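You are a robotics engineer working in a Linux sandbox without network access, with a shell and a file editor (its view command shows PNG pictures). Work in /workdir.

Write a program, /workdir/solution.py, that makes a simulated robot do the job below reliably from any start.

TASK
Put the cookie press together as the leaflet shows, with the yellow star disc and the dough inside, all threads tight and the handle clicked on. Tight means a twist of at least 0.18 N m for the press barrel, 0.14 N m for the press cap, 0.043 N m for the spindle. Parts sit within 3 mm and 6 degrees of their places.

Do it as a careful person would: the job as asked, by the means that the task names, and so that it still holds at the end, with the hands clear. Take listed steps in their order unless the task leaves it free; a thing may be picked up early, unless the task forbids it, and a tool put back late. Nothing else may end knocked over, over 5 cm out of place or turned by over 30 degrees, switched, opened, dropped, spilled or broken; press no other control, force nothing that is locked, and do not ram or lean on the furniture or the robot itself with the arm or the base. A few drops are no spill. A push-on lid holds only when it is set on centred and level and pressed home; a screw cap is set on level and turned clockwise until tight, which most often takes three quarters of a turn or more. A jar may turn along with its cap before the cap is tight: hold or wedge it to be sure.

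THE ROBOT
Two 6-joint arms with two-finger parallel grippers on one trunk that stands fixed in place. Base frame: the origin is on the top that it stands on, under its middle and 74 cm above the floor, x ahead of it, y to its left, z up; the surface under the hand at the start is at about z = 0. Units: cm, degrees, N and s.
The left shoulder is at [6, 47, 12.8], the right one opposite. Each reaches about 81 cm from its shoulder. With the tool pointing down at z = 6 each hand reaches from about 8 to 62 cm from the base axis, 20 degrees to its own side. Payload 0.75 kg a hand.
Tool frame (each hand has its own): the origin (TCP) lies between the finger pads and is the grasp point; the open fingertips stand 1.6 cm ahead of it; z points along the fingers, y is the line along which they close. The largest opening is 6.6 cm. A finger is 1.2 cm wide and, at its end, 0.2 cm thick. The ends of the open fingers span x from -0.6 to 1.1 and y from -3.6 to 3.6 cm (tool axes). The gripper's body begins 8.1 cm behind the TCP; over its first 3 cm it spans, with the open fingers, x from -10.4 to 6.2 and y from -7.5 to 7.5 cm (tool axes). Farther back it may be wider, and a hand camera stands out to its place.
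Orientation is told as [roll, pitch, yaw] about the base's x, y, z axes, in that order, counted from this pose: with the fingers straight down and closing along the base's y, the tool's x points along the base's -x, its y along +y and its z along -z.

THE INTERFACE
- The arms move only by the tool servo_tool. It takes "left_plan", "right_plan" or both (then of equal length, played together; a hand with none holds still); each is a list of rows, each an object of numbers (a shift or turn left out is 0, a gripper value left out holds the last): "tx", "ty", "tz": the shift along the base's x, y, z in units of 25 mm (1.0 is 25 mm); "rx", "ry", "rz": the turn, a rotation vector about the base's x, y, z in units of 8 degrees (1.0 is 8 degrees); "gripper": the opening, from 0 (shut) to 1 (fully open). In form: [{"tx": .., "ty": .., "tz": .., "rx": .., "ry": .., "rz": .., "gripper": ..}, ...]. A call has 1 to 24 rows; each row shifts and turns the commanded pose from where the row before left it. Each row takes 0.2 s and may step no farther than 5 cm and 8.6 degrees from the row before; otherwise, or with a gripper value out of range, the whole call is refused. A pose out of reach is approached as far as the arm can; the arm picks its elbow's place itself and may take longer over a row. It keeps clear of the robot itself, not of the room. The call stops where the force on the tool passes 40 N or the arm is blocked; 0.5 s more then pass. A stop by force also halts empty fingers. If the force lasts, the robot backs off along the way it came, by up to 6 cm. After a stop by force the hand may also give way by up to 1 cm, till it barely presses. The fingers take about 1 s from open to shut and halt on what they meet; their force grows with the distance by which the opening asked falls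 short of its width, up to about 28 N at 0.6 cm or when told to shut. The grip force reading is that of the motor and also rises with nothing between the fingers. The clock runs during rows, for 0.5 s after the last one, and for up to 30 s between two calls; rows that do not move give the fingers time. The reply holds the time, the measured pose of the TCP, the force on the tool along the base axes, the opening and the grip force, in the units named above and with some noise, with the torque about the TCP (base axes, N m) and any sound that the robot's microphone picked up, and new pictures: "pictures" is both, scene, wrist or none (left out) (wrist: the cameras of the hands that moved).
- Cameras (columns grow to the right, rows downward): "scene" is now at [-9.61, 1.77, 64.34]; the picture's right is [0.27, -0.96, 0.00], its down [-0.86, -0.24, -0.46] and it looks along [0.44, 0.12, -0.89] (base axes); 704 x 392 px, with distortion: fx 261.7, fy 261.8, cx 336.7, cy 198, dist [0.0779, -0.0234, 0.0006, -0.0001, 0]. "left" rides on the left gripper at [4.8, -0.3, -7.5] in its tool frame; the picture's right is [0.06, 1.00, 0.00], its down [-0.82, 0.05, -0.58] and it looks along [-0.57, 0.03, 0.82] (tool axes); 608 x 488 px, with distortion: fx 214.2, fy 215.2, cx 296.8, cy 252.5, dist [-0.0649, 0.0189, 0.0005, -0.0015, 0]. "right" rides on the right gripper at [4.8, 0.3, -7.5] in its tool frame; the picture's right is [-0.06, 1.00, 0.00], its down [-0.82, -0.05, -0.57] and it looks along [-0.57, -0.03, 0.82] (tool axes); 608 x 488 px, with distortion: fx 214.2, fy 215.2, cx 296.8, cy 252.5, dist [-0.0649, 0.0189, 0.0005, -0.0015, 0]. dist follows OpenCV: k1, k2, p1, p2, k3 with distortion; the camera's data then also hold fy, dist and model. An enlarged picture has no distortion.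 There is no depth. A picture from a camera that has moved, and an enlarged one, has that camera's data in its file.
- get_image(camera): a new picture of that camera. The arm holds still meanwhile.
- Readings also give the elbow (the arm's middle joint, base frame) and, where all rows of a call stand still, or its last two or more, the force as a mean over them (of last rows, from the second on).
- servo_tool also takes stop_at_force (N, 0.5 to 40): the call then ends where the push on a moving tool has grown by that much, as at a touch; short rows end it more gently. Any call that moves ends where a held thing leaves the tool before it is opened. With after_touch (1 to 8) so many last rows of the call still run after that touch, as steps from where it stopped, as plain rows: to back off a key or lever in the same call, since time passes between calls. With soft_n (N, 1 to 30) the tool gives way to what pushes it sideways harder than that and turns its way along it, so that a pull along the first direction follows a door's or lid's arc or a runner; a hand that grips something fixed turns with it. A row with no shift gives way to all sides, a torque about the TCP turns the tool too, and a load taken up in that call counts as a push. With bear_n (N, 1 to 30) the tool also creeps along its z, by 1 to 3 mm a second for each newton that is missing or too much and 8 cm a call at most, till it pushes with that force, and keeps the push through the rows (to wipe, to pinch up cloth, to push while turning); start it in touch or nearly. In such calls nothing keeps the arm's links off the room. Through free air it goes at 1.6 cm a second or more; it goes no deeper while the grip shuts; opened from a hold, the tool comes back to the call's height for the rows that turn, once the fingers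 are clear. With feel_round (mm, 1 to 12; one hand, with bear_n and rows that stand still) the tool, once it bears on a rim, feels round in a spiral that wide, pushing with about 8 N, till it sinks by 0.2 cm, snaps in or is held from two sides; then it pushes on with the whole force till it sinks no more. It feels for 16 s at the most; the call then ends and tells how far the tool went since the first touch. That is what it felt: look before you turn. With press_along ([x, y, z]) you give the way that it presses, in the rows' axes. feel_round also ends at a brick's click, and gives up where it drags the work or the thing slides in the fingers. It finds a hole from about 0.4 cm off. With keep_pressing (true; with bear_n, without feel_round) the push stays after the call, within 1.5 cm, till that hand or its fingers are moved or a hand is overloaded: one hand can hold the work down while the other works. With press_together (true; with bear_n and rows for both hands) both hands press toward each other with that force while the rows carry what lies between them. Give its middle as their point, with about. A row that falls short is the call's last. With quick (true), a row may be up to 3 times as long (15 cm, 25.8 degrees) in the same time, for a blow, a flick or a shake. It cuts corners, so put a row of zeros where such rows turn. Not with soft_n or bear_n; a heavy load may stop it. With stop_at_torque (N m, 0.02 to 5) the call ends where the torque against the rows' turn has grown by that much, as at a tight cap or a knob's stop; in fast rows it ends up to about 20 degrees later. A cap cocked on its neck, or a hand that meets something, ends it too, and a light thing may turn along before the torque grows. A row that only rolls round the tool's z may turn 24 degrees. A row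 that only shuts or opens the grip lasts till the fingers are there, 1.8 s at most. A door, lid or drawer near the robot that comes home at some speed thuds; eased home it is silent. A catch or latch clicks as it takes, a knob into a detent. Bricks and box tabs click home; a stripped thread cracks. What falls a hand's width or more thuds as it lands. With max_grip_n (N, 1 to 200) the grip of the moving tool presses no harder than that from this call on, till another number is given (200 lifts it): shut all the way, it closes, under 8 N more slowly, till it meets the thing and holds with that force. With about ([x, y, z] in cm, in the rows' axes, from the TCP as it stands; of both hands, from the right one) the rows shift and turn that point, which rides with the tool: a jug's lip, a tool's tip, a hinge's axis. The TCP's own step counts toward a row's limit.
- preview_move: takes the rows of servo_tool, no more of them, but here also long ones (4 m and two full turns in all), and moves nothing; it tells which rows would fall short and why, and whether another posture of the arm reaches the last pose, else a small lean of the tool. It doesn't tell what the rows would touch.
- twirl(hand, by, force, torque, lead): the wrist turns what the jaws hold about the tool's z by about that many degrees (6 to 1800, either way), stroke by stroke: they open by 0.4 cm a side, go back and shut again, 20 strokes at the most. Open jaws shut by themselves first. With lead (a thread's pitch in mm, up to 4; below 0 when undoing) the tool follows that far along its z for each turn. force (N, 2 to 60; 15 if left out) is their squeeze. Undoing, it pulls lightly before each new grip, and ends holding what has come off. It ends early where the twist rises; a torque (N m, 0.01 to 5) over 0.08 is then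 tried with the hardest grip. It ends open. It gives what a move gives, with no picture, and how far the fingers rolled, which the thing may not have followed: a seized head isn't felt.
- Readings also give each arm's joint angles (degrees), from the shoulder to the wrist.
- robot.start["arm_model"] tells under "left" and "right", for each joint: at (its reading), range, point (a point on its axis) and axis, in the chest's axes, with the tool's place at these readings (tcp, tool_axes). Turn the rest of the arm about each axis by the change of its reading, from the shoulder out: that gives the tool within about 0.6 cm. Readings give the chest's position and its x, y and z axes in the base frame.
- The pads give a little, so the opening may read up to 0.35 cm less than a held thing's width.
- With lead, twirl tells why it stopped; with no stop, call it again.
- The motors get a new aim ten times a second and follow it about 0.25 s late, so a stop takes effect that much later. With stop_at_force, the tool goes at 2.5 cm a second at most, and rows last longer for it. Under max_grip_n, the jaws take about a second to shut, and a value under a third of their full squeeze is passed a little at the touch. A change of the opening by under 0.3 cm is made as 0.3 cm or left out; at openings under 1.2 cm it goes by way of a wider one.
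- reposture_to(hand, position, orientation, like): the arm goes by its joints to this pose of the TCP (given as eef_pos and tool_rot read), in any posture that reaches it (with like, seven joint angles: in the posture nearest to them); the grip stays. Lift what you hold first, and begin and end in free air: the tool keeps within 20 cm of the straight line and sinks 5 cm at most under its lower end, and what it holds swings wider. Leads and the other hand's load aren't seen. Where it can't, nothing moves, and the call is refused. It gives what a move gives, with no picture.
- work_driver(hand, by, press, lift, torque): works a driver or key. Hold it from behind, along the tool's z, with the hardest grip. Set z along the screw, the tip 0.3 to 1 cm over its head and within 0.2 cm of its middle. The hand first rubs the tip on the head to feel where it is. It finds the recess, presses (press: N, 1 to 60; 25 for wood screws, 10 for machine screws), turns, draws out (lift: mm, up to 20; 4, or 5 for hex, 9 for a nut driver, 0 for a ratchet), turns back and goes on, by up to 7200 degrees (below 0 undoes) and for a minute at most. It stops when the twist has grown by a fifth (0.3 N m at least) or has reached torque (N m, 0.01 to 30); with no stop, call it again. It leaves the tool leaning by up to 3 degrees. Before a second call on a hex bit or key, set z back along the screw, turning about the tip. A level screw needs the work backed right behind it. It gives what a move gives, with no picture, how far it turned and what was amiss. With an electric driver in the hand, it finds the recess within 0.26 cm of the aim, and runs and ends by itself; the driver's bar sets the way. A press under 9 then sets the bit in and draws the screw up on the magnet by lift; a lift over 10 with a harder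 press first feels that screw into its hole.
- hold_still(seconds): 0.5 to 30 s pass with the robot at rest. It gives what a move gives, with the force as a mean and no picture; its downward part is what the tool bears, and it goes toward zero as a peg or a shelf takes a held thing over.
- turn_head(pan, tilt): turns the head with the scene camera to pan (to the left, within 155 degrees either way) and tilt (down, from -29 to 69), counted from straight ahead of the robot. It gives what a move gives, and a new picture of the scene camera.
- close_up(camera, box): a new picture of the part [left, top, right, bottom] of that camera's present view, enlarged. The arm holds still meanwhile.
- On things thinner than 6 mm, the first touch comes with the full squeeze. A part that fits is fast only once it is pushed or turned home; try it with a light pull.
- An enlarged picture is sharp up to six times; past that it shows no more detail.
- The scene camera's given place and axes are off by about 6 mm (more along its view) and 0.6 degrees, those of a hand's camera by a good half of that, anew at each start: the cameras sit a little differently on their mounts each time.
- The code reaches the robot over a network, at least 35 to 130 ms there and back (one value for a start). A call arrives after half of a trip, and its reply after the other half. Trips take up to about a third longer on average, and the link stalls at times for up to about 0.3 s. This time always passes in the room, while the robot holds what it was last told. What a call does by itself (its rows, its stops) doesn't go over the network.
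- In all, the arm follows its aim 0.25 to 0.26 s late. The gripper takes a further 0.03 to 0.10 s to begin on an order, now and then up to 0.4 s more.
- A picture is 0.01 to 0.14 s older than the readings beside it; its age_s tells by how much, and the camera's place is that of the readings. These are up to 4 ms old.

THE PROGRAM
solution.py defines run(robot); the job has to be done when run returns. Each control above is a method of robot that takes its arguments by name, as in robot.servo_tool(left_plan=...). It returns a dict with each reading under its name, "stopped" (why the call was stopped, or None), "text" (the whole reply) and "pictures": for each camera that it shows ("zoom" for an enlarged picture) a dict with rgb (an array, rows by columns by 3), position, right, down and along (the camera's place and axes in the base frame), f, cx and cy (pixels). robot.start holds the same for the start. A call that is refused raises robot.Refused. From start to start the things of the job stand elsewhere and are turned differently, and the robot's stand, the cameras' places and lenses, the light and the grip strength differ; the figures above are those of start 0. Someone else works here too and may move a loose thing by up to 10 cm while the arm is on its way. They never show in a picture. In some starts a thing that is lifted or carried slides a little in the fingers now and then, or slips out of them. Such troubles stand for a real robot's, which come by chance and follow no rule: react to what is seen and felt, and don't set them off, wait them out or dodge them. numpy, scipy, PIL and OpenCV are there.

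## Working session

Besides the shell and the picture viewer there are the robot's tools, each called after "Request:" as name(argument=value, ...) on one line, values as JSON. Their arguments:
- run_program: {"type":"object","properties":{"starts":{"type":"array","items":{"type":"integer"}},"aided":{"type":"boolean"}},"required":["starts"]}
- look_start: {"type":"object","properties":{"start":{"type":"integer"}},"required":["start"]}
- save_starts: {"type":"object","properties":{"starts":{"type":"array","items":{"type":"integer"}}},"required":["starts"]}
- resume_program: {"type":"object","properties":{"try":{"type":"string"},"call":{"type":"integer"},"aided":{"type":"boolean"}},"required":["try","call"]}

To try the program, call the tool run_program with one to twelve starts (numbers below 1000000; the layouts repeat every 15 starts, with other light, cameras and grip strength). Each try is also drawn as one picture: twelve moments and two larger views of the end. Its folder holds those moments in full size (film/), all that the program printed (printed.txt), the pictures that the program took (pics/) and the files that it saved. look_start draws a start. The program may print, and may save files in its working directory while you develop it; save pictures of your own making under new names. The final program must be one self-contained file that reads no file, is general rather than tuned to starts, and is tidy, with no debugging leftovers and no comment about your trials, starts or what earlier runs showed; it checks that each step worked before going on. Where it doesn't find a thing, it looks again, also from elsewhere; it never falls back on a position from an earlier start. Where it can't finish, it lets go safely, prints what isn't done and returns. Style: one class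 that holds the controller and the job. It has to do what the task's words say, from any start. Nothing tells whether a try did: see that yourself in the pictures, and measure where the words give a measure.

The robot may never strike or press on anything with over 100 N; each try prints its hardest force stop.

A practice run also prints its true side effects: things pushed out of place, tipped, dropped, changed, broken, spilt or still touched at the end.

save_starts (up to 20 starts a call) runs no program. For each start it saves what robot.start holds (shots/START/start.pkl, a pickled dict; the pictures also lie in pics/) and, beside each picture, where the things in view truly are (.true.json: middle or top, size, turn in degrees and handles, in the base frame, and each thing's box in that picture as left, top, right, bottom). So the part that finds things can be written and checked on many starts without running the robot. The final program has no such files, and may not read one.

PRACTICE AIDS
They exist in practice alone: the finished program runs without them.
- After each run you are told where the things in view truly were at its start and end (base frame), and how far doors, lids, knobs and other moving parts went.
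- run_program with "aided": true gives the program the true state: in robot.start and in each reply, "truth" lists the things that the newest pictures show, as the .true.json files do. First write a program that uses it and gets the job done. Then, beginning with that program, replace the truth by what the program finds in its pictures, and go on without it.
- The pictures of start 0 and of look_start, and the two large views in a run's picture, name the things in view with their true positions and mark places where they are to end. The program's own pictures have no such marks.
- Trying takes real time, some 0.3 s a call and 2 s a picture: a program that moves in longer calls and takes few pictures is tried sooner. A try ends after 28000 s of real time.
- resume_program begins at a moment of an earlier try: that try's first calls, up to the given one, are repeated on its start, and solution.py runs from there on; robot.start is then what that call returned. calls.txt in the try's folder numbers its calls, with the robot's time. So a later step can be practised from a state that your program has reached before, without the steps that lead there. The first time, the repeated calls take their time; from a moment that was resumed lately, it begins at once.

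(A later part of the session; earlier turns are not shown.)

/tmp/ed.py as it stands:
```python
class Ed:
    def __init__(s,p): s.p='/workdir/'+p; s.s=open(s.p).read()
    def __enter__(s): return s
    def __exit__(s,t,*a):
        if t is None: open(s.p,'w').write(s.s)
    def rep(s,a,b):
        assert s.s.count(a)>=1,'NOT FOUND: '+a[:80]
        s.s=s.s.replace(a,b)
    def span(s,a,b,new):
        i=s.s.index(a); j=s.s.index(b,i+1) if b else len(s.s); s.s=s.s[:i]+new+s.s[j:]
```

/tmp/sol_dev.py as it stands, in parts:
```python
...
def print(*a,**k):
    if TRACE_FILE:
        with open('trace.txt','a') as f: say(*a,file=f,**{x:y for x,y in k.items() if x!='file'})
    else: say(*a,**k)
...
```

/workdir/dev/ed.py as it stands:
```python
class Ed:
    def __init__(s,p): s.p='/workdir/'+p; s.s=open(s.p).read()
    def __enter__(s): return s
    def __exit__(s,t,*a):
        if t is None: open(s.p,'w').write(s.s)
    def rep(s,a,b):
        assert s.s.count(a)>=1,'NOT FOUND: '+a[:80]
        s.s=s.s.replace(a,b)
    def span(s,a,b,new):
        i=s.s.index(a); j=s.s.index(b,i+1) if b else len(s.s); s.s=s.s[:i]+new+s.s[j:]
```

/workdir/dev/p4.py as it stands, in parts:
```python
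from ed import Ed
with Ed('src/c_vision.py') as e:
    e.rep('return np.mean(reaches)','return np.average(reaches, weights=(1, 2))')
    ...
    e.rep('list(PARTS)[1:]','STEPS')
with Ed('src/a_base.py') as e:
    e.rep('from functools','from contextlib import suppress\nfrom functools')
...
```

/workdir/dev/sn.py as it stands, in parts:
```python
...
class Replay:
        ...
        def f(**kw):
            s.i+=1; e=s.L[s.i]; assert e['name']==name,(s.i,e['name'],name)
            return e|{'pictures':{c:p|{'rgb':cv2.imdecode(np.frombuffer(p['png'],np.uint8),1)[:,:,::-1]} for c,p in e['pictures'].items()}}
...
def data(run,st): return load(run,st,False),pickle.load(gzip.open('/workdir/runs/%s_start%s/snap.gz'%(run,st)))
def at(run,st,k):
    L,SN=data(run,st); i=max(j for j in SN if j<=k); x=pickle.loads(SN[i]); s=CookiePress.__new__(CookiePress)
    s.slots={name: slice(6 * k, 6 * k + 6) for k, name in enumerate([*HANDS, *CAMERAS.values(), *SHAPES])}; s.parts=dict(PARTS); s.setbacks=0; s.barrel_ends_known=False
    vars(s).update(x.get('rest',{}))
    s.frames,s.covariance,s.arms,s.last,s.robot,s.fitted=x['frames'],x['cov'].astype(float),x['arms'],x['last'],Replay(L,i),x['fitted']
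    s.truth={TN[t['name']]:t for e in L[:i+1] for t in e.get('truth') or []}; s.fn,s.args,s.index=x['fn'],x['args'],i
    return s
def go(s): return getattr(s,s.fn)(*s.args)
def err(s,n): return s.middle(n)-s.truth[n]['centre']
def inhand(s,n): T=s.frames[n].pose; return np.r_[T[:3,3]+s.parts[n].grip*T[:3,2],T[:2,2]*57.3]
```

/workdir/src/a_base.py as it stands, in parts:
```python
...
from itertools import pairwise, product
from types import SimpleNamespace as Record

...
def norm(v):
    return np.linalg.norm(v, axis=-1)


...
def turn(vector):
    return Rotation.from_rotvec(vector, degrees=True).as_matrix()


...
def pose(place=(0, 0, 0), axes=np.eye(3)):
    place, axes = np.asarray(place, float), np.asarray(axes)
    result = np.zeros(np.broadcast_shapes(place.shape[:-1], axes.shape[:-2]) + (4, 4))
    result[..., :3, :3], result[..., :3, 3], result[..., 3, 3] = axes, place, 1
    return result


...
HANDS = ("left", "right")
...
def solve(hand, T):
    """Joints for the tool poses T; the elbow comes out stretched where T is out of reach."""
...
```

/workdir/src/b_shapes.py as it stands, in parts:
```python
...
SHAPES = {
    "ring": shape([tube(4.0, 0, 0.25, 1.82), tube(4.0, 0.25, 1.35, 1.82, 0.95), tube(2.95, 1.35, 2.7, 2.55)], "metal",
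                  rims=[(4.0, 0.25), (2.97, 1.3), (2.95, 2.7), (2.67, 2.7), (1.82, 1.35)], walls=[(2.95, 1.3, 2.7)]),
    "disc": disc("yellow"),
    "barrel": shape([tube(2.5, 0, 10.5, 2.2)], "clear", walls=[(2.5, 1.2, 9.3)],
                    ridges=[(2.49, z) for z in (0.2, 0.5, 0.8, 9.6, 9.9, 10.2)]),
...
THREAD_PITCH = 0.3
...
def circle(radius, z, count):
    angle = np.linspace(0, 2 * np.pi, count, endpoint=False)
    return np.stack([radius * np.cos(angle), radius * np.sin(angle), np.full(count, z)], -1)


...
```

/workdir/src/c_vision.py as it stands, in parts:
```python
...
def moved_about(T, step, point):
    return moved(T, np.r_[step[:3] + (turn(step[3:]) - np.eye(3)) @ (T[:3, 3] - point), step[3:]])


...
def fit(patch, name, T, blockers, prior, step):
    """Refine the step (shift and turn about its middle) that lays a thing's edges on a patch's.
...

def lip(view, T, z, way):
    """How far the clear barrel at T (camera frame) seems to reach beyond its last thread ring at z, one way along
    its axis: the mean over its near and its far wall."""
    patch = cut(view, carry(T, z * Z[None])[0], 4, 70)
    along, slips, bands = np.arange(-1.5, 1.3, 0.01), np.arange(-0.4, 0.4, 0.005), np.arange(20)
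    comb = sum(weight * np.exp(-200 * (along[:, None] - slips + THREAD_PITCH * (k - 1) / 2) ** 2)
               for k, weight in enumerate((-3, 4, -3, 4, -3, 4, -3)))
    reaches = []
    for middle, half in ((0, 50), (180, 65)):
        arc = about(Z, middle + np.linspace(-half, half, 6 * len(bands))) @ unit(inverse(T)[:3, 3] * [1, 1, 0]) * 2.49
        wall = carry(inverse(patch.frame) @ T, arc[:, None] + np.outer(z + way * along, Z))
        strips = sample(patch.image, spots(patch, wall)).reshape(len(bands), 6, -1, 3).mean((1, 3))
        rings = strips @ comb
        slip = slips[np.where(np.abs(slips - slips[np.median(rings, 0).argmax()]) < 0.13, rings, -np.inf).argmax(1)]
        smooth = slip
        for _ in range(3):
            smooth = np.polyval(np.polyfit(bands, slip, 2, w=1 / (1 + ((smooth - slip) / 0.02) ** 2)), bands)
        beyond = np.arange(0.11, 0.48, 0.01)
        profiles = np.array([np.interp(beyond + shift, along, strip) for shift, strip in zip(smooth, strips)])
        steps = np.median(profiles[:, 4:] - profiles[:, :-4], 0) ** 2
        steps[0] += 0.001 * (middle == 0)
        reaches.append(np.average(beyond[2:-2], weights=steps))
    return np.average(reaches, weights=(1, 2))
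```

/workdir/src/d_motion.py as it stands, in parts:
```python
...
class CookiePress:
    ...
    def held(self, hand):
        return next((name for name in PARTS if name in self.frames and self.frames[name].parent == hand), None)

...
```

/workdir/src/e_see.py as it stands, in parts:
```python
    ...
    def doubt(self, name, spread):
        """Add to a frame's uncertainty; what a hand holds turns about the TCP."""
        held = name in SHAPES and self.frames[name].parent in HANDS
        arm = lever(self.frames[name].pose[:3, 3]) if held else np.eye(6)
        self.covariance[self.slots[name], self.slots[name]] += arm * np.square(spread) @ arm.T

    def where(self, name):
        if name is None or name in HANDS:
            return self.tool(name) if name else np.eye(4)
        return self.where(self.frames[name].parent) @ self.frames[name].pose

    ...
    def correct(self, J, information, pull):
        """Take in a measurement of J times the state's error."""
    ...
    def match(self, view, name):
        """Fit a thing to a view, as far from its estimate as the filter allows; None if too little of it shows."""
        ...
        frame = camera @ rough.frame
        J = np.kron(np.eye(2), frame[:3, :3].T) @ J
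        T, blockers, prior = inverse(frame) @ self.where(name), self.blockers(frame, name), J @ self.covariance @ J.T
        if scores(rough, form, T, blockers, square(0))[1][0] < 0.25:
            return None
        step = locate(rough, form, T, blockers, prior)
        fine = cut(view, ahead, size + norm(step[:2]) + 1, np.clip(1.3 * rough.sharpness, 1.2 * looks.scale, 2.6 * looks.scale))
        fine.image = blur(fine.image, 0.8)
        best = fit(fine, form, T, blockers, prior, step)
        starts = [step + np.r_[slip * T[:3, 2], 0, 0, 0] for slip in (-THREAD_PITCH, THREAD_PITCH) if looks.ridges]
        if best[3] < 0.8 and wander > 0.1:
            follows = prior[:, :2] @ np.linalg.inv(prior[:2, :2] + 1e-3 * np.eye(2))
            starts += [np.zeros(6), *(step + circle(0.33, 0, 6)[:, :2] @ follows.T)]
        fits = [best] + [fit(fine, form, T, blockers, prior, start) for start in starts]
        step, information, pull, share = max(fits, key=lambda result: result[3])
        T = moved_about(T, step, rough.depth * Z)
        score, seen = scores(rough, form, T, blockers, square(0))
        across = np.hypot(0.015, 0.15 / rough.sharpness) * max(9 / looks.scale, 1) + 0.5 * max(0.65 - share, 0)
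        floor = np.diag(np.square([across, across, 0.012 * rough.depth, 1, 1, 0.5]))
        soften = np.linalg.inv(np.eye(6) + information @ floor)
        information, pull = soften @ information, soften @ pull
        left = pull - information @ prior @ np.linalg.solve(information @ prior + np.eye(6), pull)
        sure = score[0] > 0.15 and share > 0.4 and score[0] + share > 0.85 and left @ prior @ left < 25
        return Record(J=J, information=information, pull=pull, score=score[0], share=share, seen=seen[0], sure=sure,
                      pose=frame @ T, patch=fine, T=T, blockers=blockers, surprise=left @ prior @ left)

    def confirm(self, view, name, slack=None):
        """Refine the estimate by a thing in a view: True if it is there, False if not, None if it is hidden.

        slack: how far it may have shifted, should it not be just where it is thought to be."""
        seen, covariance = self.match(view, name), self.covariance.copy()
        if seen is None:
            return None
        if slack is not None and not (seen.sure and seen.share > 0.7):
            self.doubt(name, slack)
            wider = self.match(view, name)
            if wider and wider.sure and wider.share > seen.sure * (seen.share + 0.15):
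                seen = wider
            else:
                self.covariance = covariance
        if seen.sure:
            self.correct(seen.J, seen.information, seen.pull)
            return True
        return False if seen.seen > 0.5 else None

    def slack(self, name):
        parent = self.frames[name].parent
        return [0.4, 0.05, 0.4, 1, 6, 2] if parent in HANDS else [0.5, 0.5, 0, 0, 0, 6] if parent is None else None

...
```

View /workdir/pics/m.png

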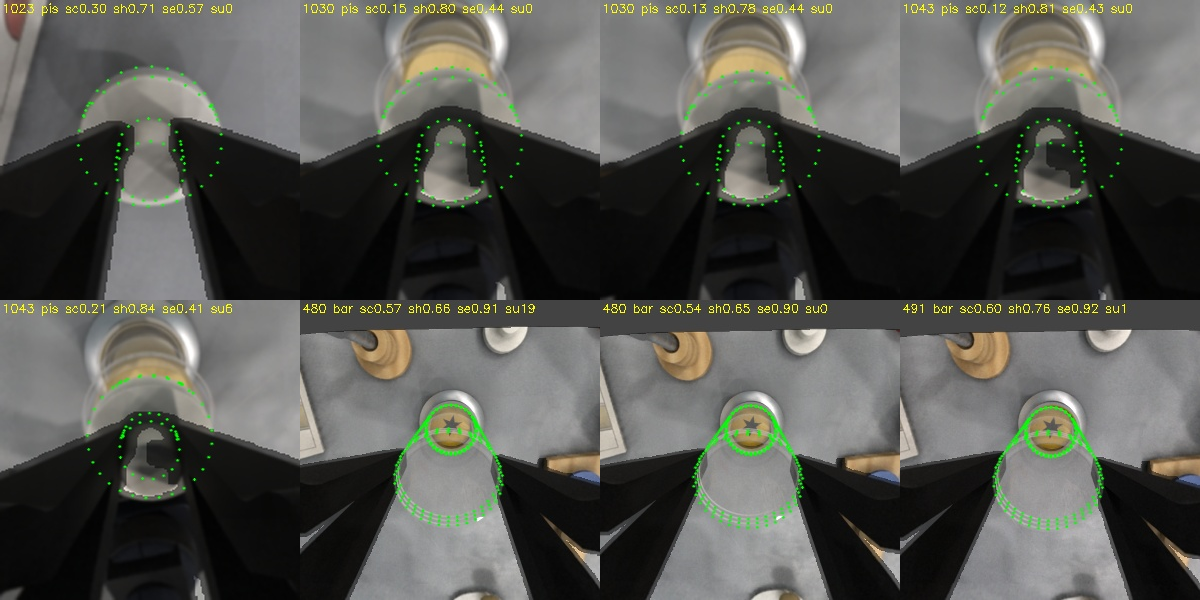

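```bash
cd /workdir/dev && cat > /tmp/e1.py <<'EOF'
from ed import Ed
with Ed('src/e_see.py') as e:
    e.span("        best = fit(fine, form, T, blockers, prior, step)","        T = moved_about(T, step, rough.depth * Z)",'''        step, information, pull, share = best_fit(fine, form, T, blockers, prior, step)
''')
    e.span("        left = pull - information @ prior","    def confirm",'''        left = pull - information @ prior @ np.linalg.solve(information @ prior + np.eye(6), pull)
        surprise = left @ prior @ left
        sure = score[0] > 0.08 and share > 0.4 and score[0] + share > 0.8 and surprise < 25
        return Record(J=J, information=information, pull=pull, score=score[0], share=share, seen=seen[0], sure=sure,
                      merit=share - 0.01 * surprise, pose=frame @ T, patch=fine, T=T, blockers=blockers, surprise=surprise)

''')
    e.span("    def confirm","    def slack",'''    def confirm(self, view, name, slack=None):
        """Refine the estimate by a thing in a view: True if it is there, False if not, None if that cannot be told.

        slack: how far it may have shifted, should it not be just where it is thought to be."""
        seen, covariance = self.match(view, name), self.covariance.copy()
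        if seen is None:
            return None
        if slack is not None and seen.merit < 0.85:
            self.doubt(name, slack)
            wider = self.match(view, name)
            if wider and wider.sure and wider.merit > seen.merit + 0.08:
                seen = wider
            else:
                self.covariance = covariance
        if seen.sure:
            self.correct(seen.J, seen.information, seen.pull)
            return True
        return False if seen.seen > 0.5 and seen.score + seen.merit < 0.55 else None

''')
with Ed('src/c_vision.py') as e:
    e.rep("def lip(view",'''def best_fit(patch, name, T, blockers, prior, step):
    """The best of the fits that begin at a step, round about it, and on the neighbouring rings of a thread."""
    fits = [fit(patch, name, T, blockers, prior, step)]
    if fits[0][3] < 0.8 and np.trace(prior[:3, :3]) > 0.012:
        follows = prior[:, :2] @ np.linalg.inv(prior[:2, :2] + 1e-3 * np.eye(2))
        starts = [np.zeros(6), *(step + circle(0.33, 0, 6)[:, :2] @ follows.T)]
        fits += [fit(patch, name, T, blockers, prior, start) for start in starts]
    if SHAPES[name].ridges:
        step, rings = max(fits, key=itemgetter(3))[0], min(int(8 * np.sqrt(T[:3, 2] @ prior[:3, :3] @ T[:3, 2])) + 1, 3)
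        fits += [fit(patch, name, T, blockers, prior, step + np.r_[slip * THREAD_PITCH * T[:3, 2], 0, 0, 0])
                 for slip in range(-rings, rings + 1) if slip]
    return max(fits, key=itemgetter(3))


def lip(view''')
with Ed('src/a_base.py') as e:
    e.rep("from types import","from operator import itemgetter\nfrom types import")
EOF
PYTHONPATH=. python3 /tmp/e1.py
cat > slide.py <<'EOF'
# offline: pretend that the held thing has slid, see whether observe recovers it
from sn import *
import sys
rng=np.random.default_rng(int(sys.argv[1]))
only=os.environ.get('ONLY')
for a in sys.argv[2:]:
    run,st=a.split(':'); L,SN=data(run,st)
    for k in sorted(SN):
        s=at(run,st,k)
        if s.fn!='observe' or s.args[0] not in HANDS: continue
        n=s.held(s.args[0])
        if not n or n not in s.args or 'ring' not in s.args or n=='ring' or only and n not in only: continue
        b=inhand(s,n); r=go(s); ref=inhand(s,n); e0=err(s,n)-err(s,'ring'); foot=s.where(n)[:3,3]-s.where('ring')[:3,3]
        o='%s %4d %-7s %s e%s'%(a,k,n,str(r[n])[0],e0.round(2))
        for t in range(2):
            s=at(run,st,k); d=np.r_[rng.normal()*.1,0,-rng.uniform(.2,.8)]; ang=rng.normal()*3
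            s.frames[n].pose=pose(d,turn(ang*Y))@s.frames[n].pose
            r=go(s); x=inhand(s,n)-ref; f=s.where(n)[:3,3]-s.where('ring')[:3,3]-foot
            o+=' | %.1f %2.0f %s %s %4.1f%s'%(d[2],ang,str(r[n])[0],np.r_[norm(f[:2]),f[2]].round(2),x[3],' BAD' if norm(f[:2])>.1 or abs(f[2])>.15 or abs(x[3])>2.5 else '')
        print(o,flush=True)
EOF
(python3 slide.py 0 046:31 046:34 046:39 > /tmp/s1.txt & python3 slide.py 1 046:38 044:31 044:34 > /tmp/s2.txt; wait); cat /tmp/s1.txt /tmp/s2.txt | sed -E 's/ +/ /g' | sort -k3,3 -s
```

```text
046:31 372 barrel T e[0. 0.06 0.03] | -0.2 -4 T [ 0.02 -0.05] -0.7 | -0.7 -1 T [0.67 0.29] -3.1 BAD
046:31 383 barrel T e[-0.06 -0.01 0.06] | -0.5 -0 T [0.15 0.35] -0.3 BAD | -0.6 1 T [0.04 0.09] 0.0
046:34 769 barrel T e[-0.08 -0.04 -0.01] | -0.7 -4 T [0.02 0.11] 0.6 | -0.7 3 T [0.33 0.59] -2.6 BAD
046:34 780 barrel T e[-0.05 -0.02 -0.01] | -0.5 3 T [0.35 0.41] -2.0 BAD | -0.2 2 T [0.03 0.03] -0.1
046:39 478 barrel T e[-0.03 -0.06 0.17] | -0.3 1 T [0.35 0.13] -1.4 BAD | -0.3 -4 T [0.36 0.1 ] -1.4 BAD
046:39 489 barrel T e[-0.05 -0.21 0.41] | -0.2 -1 T [ 0.1 -0.22] 0.3 BAD | -0.6 -2 T [ 0.1 -0.12] 2.9 BAD
046:39 511 barrel T e[-0.04 0.01 0.78] | -0.6 -2 T [0.03 0.32] 2.2 BAD | -0.6 2 T [0.18 0.77] -0.6 BAD
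046:39 534 barrel T e[-0.07 -0.07 0.82] | -0.5 8 T [ 0.03 -0.11] -0.6 | -0.4 -4 T [ 0.02 -0.15] -1.0 BAD
046:39 558 barrel T e[-0.17 -0.1 1. ] | -0.3 0 T [0.13 0.2 ] -0.5 BAD | -0.5 2 T [0.43 0.37] -0.5 BAD
046:38 275 barrel T e[-0.02 -0.04 0.17] | -0.7 -1 T [0.01 0.02] 0.2 | -0.3 -1 T [ 0.03 -0.01] 0.2
046:38 287 barrel T e[-0.04 -0.02 0.14] | -0.4 0 T [0.01 0. ] 0.1 | -0.5 3 T [0.37 0.39] -2.2 BAD
046:31 710 cap T e[-0.01 -0.07 -0.02] | -0.7 1 T [0.04 0.07] -0.4 | -0.7 2 T [0.04 0.06] -0.5
046:31 719 cap T e[ 0.01 -0.09 -0.05] | -0.3 1 T [0.02 0.03] -0.3 | -0.3 -2 T [0.02 0.04] -0.1
046:34 1141 cap T e[0.03 0.06 0.01] | -0.7 -0 T [0.03 0.03] -0.6 | -0.4 3 T [0.03 0.01] -0.7
046:34 1153 cap T e[0. 0.05 0.04] | -0.7 1 T [0.02 0.01] -0.4 | -0.7 1 T [0.02 0.02] -0.3
046:38 642 cap T e[ 0.09 0.04 -0.03] | -0.6 1 T [0.02 0.01] -0.7 | -0.7 -2 T [0.02 0.01] -0.7
046:38 654 cap T e[ 0.09 0.06 -0.03] | -0.7 3 T [0.02 0.03] -0.5 | -0.5 -1 T [0.02 0.01] -0.5
046:31 166 disc T e[-0.01 -0.01 -0.03] | -0.4 2 T [0.02 0.03] -0.1 | -0.7 1 T [0.04 0.09] -1.1
046:31 172 disc T e[-0.01 0.01 0.06] | -0.6 -2 T [0.06 0.04] 1.5 | -0.7 0 T [0.06 0.05] 1.2
046:34 177 disc T e[0.03 0.06 0.11] | -0.8 2 T [0.05 0.1 ] -1.2 | -0.8 5 T [0.15 0.28] -3.7 BAD
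046:34 188 disc T e[0.06 0.04 0.07] | -0.7 -1 T [0.03 0.06] -0.5 | -0.3 3 T [0.07 0.12] -1.8
046:39 225 disc T e[-0.02 -0.06 0.02] | -0.8 -4 T [0.01 0.06] -0.9 | -0.3 -1 T [0.01 0.02] 0.5
046:39 237 disc T e[ 0.01 -0.07 0.03] | -0.6 2 T [0.03 0.04] 0.2 | -0.7 2 T [0.03 0.05] 0.1
046:38 118 disc T e[ 0.08 -0.08 -0.11] | -0.8 1 T [0.01 0.11] -3.1 BAD | -0.4 1 T [0.03 0.07] -1.0
046:38 129 disc T e[ 0.05 -0.05 -0.07] | -0.4 1 T [0.01 0.03] -0.0 | -0.7 2 T [0.01 0.08] -2.1
046:31 541 dough T e[ 0.01 -0.02 -0.04] | -0.4 -2 T [0.02 0.04] -0.0 | -0.6 1 T [0.07 0.35] -1.2 BAD
046:31 553 dough T e[-0.01 0.03 -0.02] | -0.4 -0 T [0.02 0.03] -0.3 | -0.5 1 T [0.12 0.51] -0.8 BAD
046:34 919 dough T e[-0.06 -0.09 -0.07] | -0.2 -2 T [0.01 0. ] -0.0 | -0.7 1 T [0.03 0.06] 0.1
046:34 931 dough T e[-0.06 -0.19 -0.07] | -0.2 4 T [0.02 0.02] 0.0 | -0.4 3 T [0.02 0.04] 0.1
046:38 428 dough T e[-0.03 -0. 0.01] | -0.6 -1 T [ 0.01 -0.03] -0.0 | -0.3 1 T [ 0.02 -0.04] 0.0
046:38 440 dough T e[ 0.02 0.03 -0.03] | -0.6 -1 T [0.01 0.03] 0.4 | -0.8 2 T [0. 0.04] 0.3
046:31 969 handle T e[ 0.1 0.05 -0.01] | -0.8 5 T [0.67 0.3 ] -6.5 BAD | -0.8 3 T [0.47 0.07] -5.5 BAD
046:31 981 handle T e[ 0.08 -0.13 -0.14] | -0.5 1 T [0.23 0.65] 2.5 BAD | -0.4 -3 T [0.25 0.37] 3.3 BAD
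046:34 1475 handle T e[-0.11 -0.04 0.11] | -0.4 5 T [0.19 0.37] -5.2 BAD | -0.5 -4 T [ 0.06 -0.27] 1.2 BAD
046:34 1482 handle T e[-0.08 -0.04 0.12] | -0.4 3 T [0.27 0.37] -2.9 BAD | -0.7 1 F [0.05 0.67] -1.1 BAD
046:38 919 handle T e[0.11 0.02 0.15] | -0.6 1 T [0.04 0.13] -1.7 | -0.8 -4 T [0.01 0.03] 2.1
046:38 932 handle T e[ 0.13 -0.02 0.18] | -0.6 2 T [0.04 0.12] -2.0 | -0.3 -4 T [ 0.01 -0. ] 1.5
046:31 622 piston T e[ 0.02 0.01 -0.03] | -0.7 2 T [0.1 0.2] -3.5 BAD | -0.5 5 T [0.1 0.19] -3.6 BAD
046:31 631 piston T e[-0.01 0.01 -0.1 ] | -0.4 1 T [0.07 0.16] -3.6 BAD | -0.3 6 T [0.04 0.08] 0.6
046:34 1027 piston T e[0.02 0.05 0.05] | -0.5 0 T [0.04 0.24] -0.1 BAD | -0.7 -2 T [0.05 0.47] 7.6 BAD
046:34 1040 piston T e[0.01 0.06 0.03] | -0.6 -2 T [0.05 0.39] 6.6 BAD | -0.5 1 T [0.08 0.21] -3.9 BAD
046:38 548 piston T e[-0.01 -0.03 0.01] | -0.5 1 T [0.01 0.03] -0.5 | -0.7 -2 T [0.01 0.02] 1.0
046:38 560 piston T e[ 0.07 -0.02 0.05] | -0.7 -0 T [0.06 0.4 ] 0.7 BAD | -0.7 -2 T [0.05 0.38] 0.8 BAD
046:31 825 spindle T e[ 0.04 -0.03 0.02] | -0.3 5 T [ 0.03 -0.03] 0.2 | -0.4 -1 T [0.03 0.02] 0.5
046:31 837 spindle T e[ 0.03 -0.03 -0.03] | -0.8 2 T [0.04 0.21] 1.0 BAD | -0.6 2 T [0.01 0.06] 0.3
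046:34 1295 spindle T e[-0.1 0.07 0.1 ] | -0.4 -6 T [ 0.03 -0.02] 3.2 BAD | -0.4 3 T [0.01 0.05] 1.9
046:34 1307 spindle T e[-0.13 0.01 0.12] | -0.4 -3 T [ 0.02 -0.02] 2.1 | -0.3 -4 T [ 0.04 -0.1 ] 2.4
046:34 1335 spindle T e[-0.02 0.02 0.18] | -0.4 -4 T [0.02 0.07] 2.0 | -0.8 -1 T [0.04 0.16] 1.3 BAD
046:38 771 spindle T e[0.04 0.01 0.07] | -0.6 -3 T [0.03 0.23] 1.1 BAD | -0.4 -1 T [0.01 0.13] 0.7
046:38 784 spindle T e[ 0.09 -0.02 0.09] | -0.7 -5 T [0.02 0.19] 0.8 BAD | -0.5 -1 T [0.03 0.22] 1.0 BADTraceback (most recent call last):
  File "/workdir/dev/slide.py", line 13, in <module>
    b=inhand(s,n); r=go(s); ref=inhand(s,n); e0=err(s,n)-err(s,'ring'); foot=s.where(n)[:3,3]-s.where('ring')[:3,3]
                     ~~^^^
  File "/workdir/dev/sn.py", line 24, in go
    def go(s): return getattr(s,s.fn)(*s.args)
                      ~~~~~~~~~~~~~~~^^^^^^^^^
  File "src", line 1078, in observe
  File "src", line 1003, in look
  File "src", line 674, in call
AttributeError: 'CookiePress' object has no attribute 'clicked'. Did you mean: 'click'?
```

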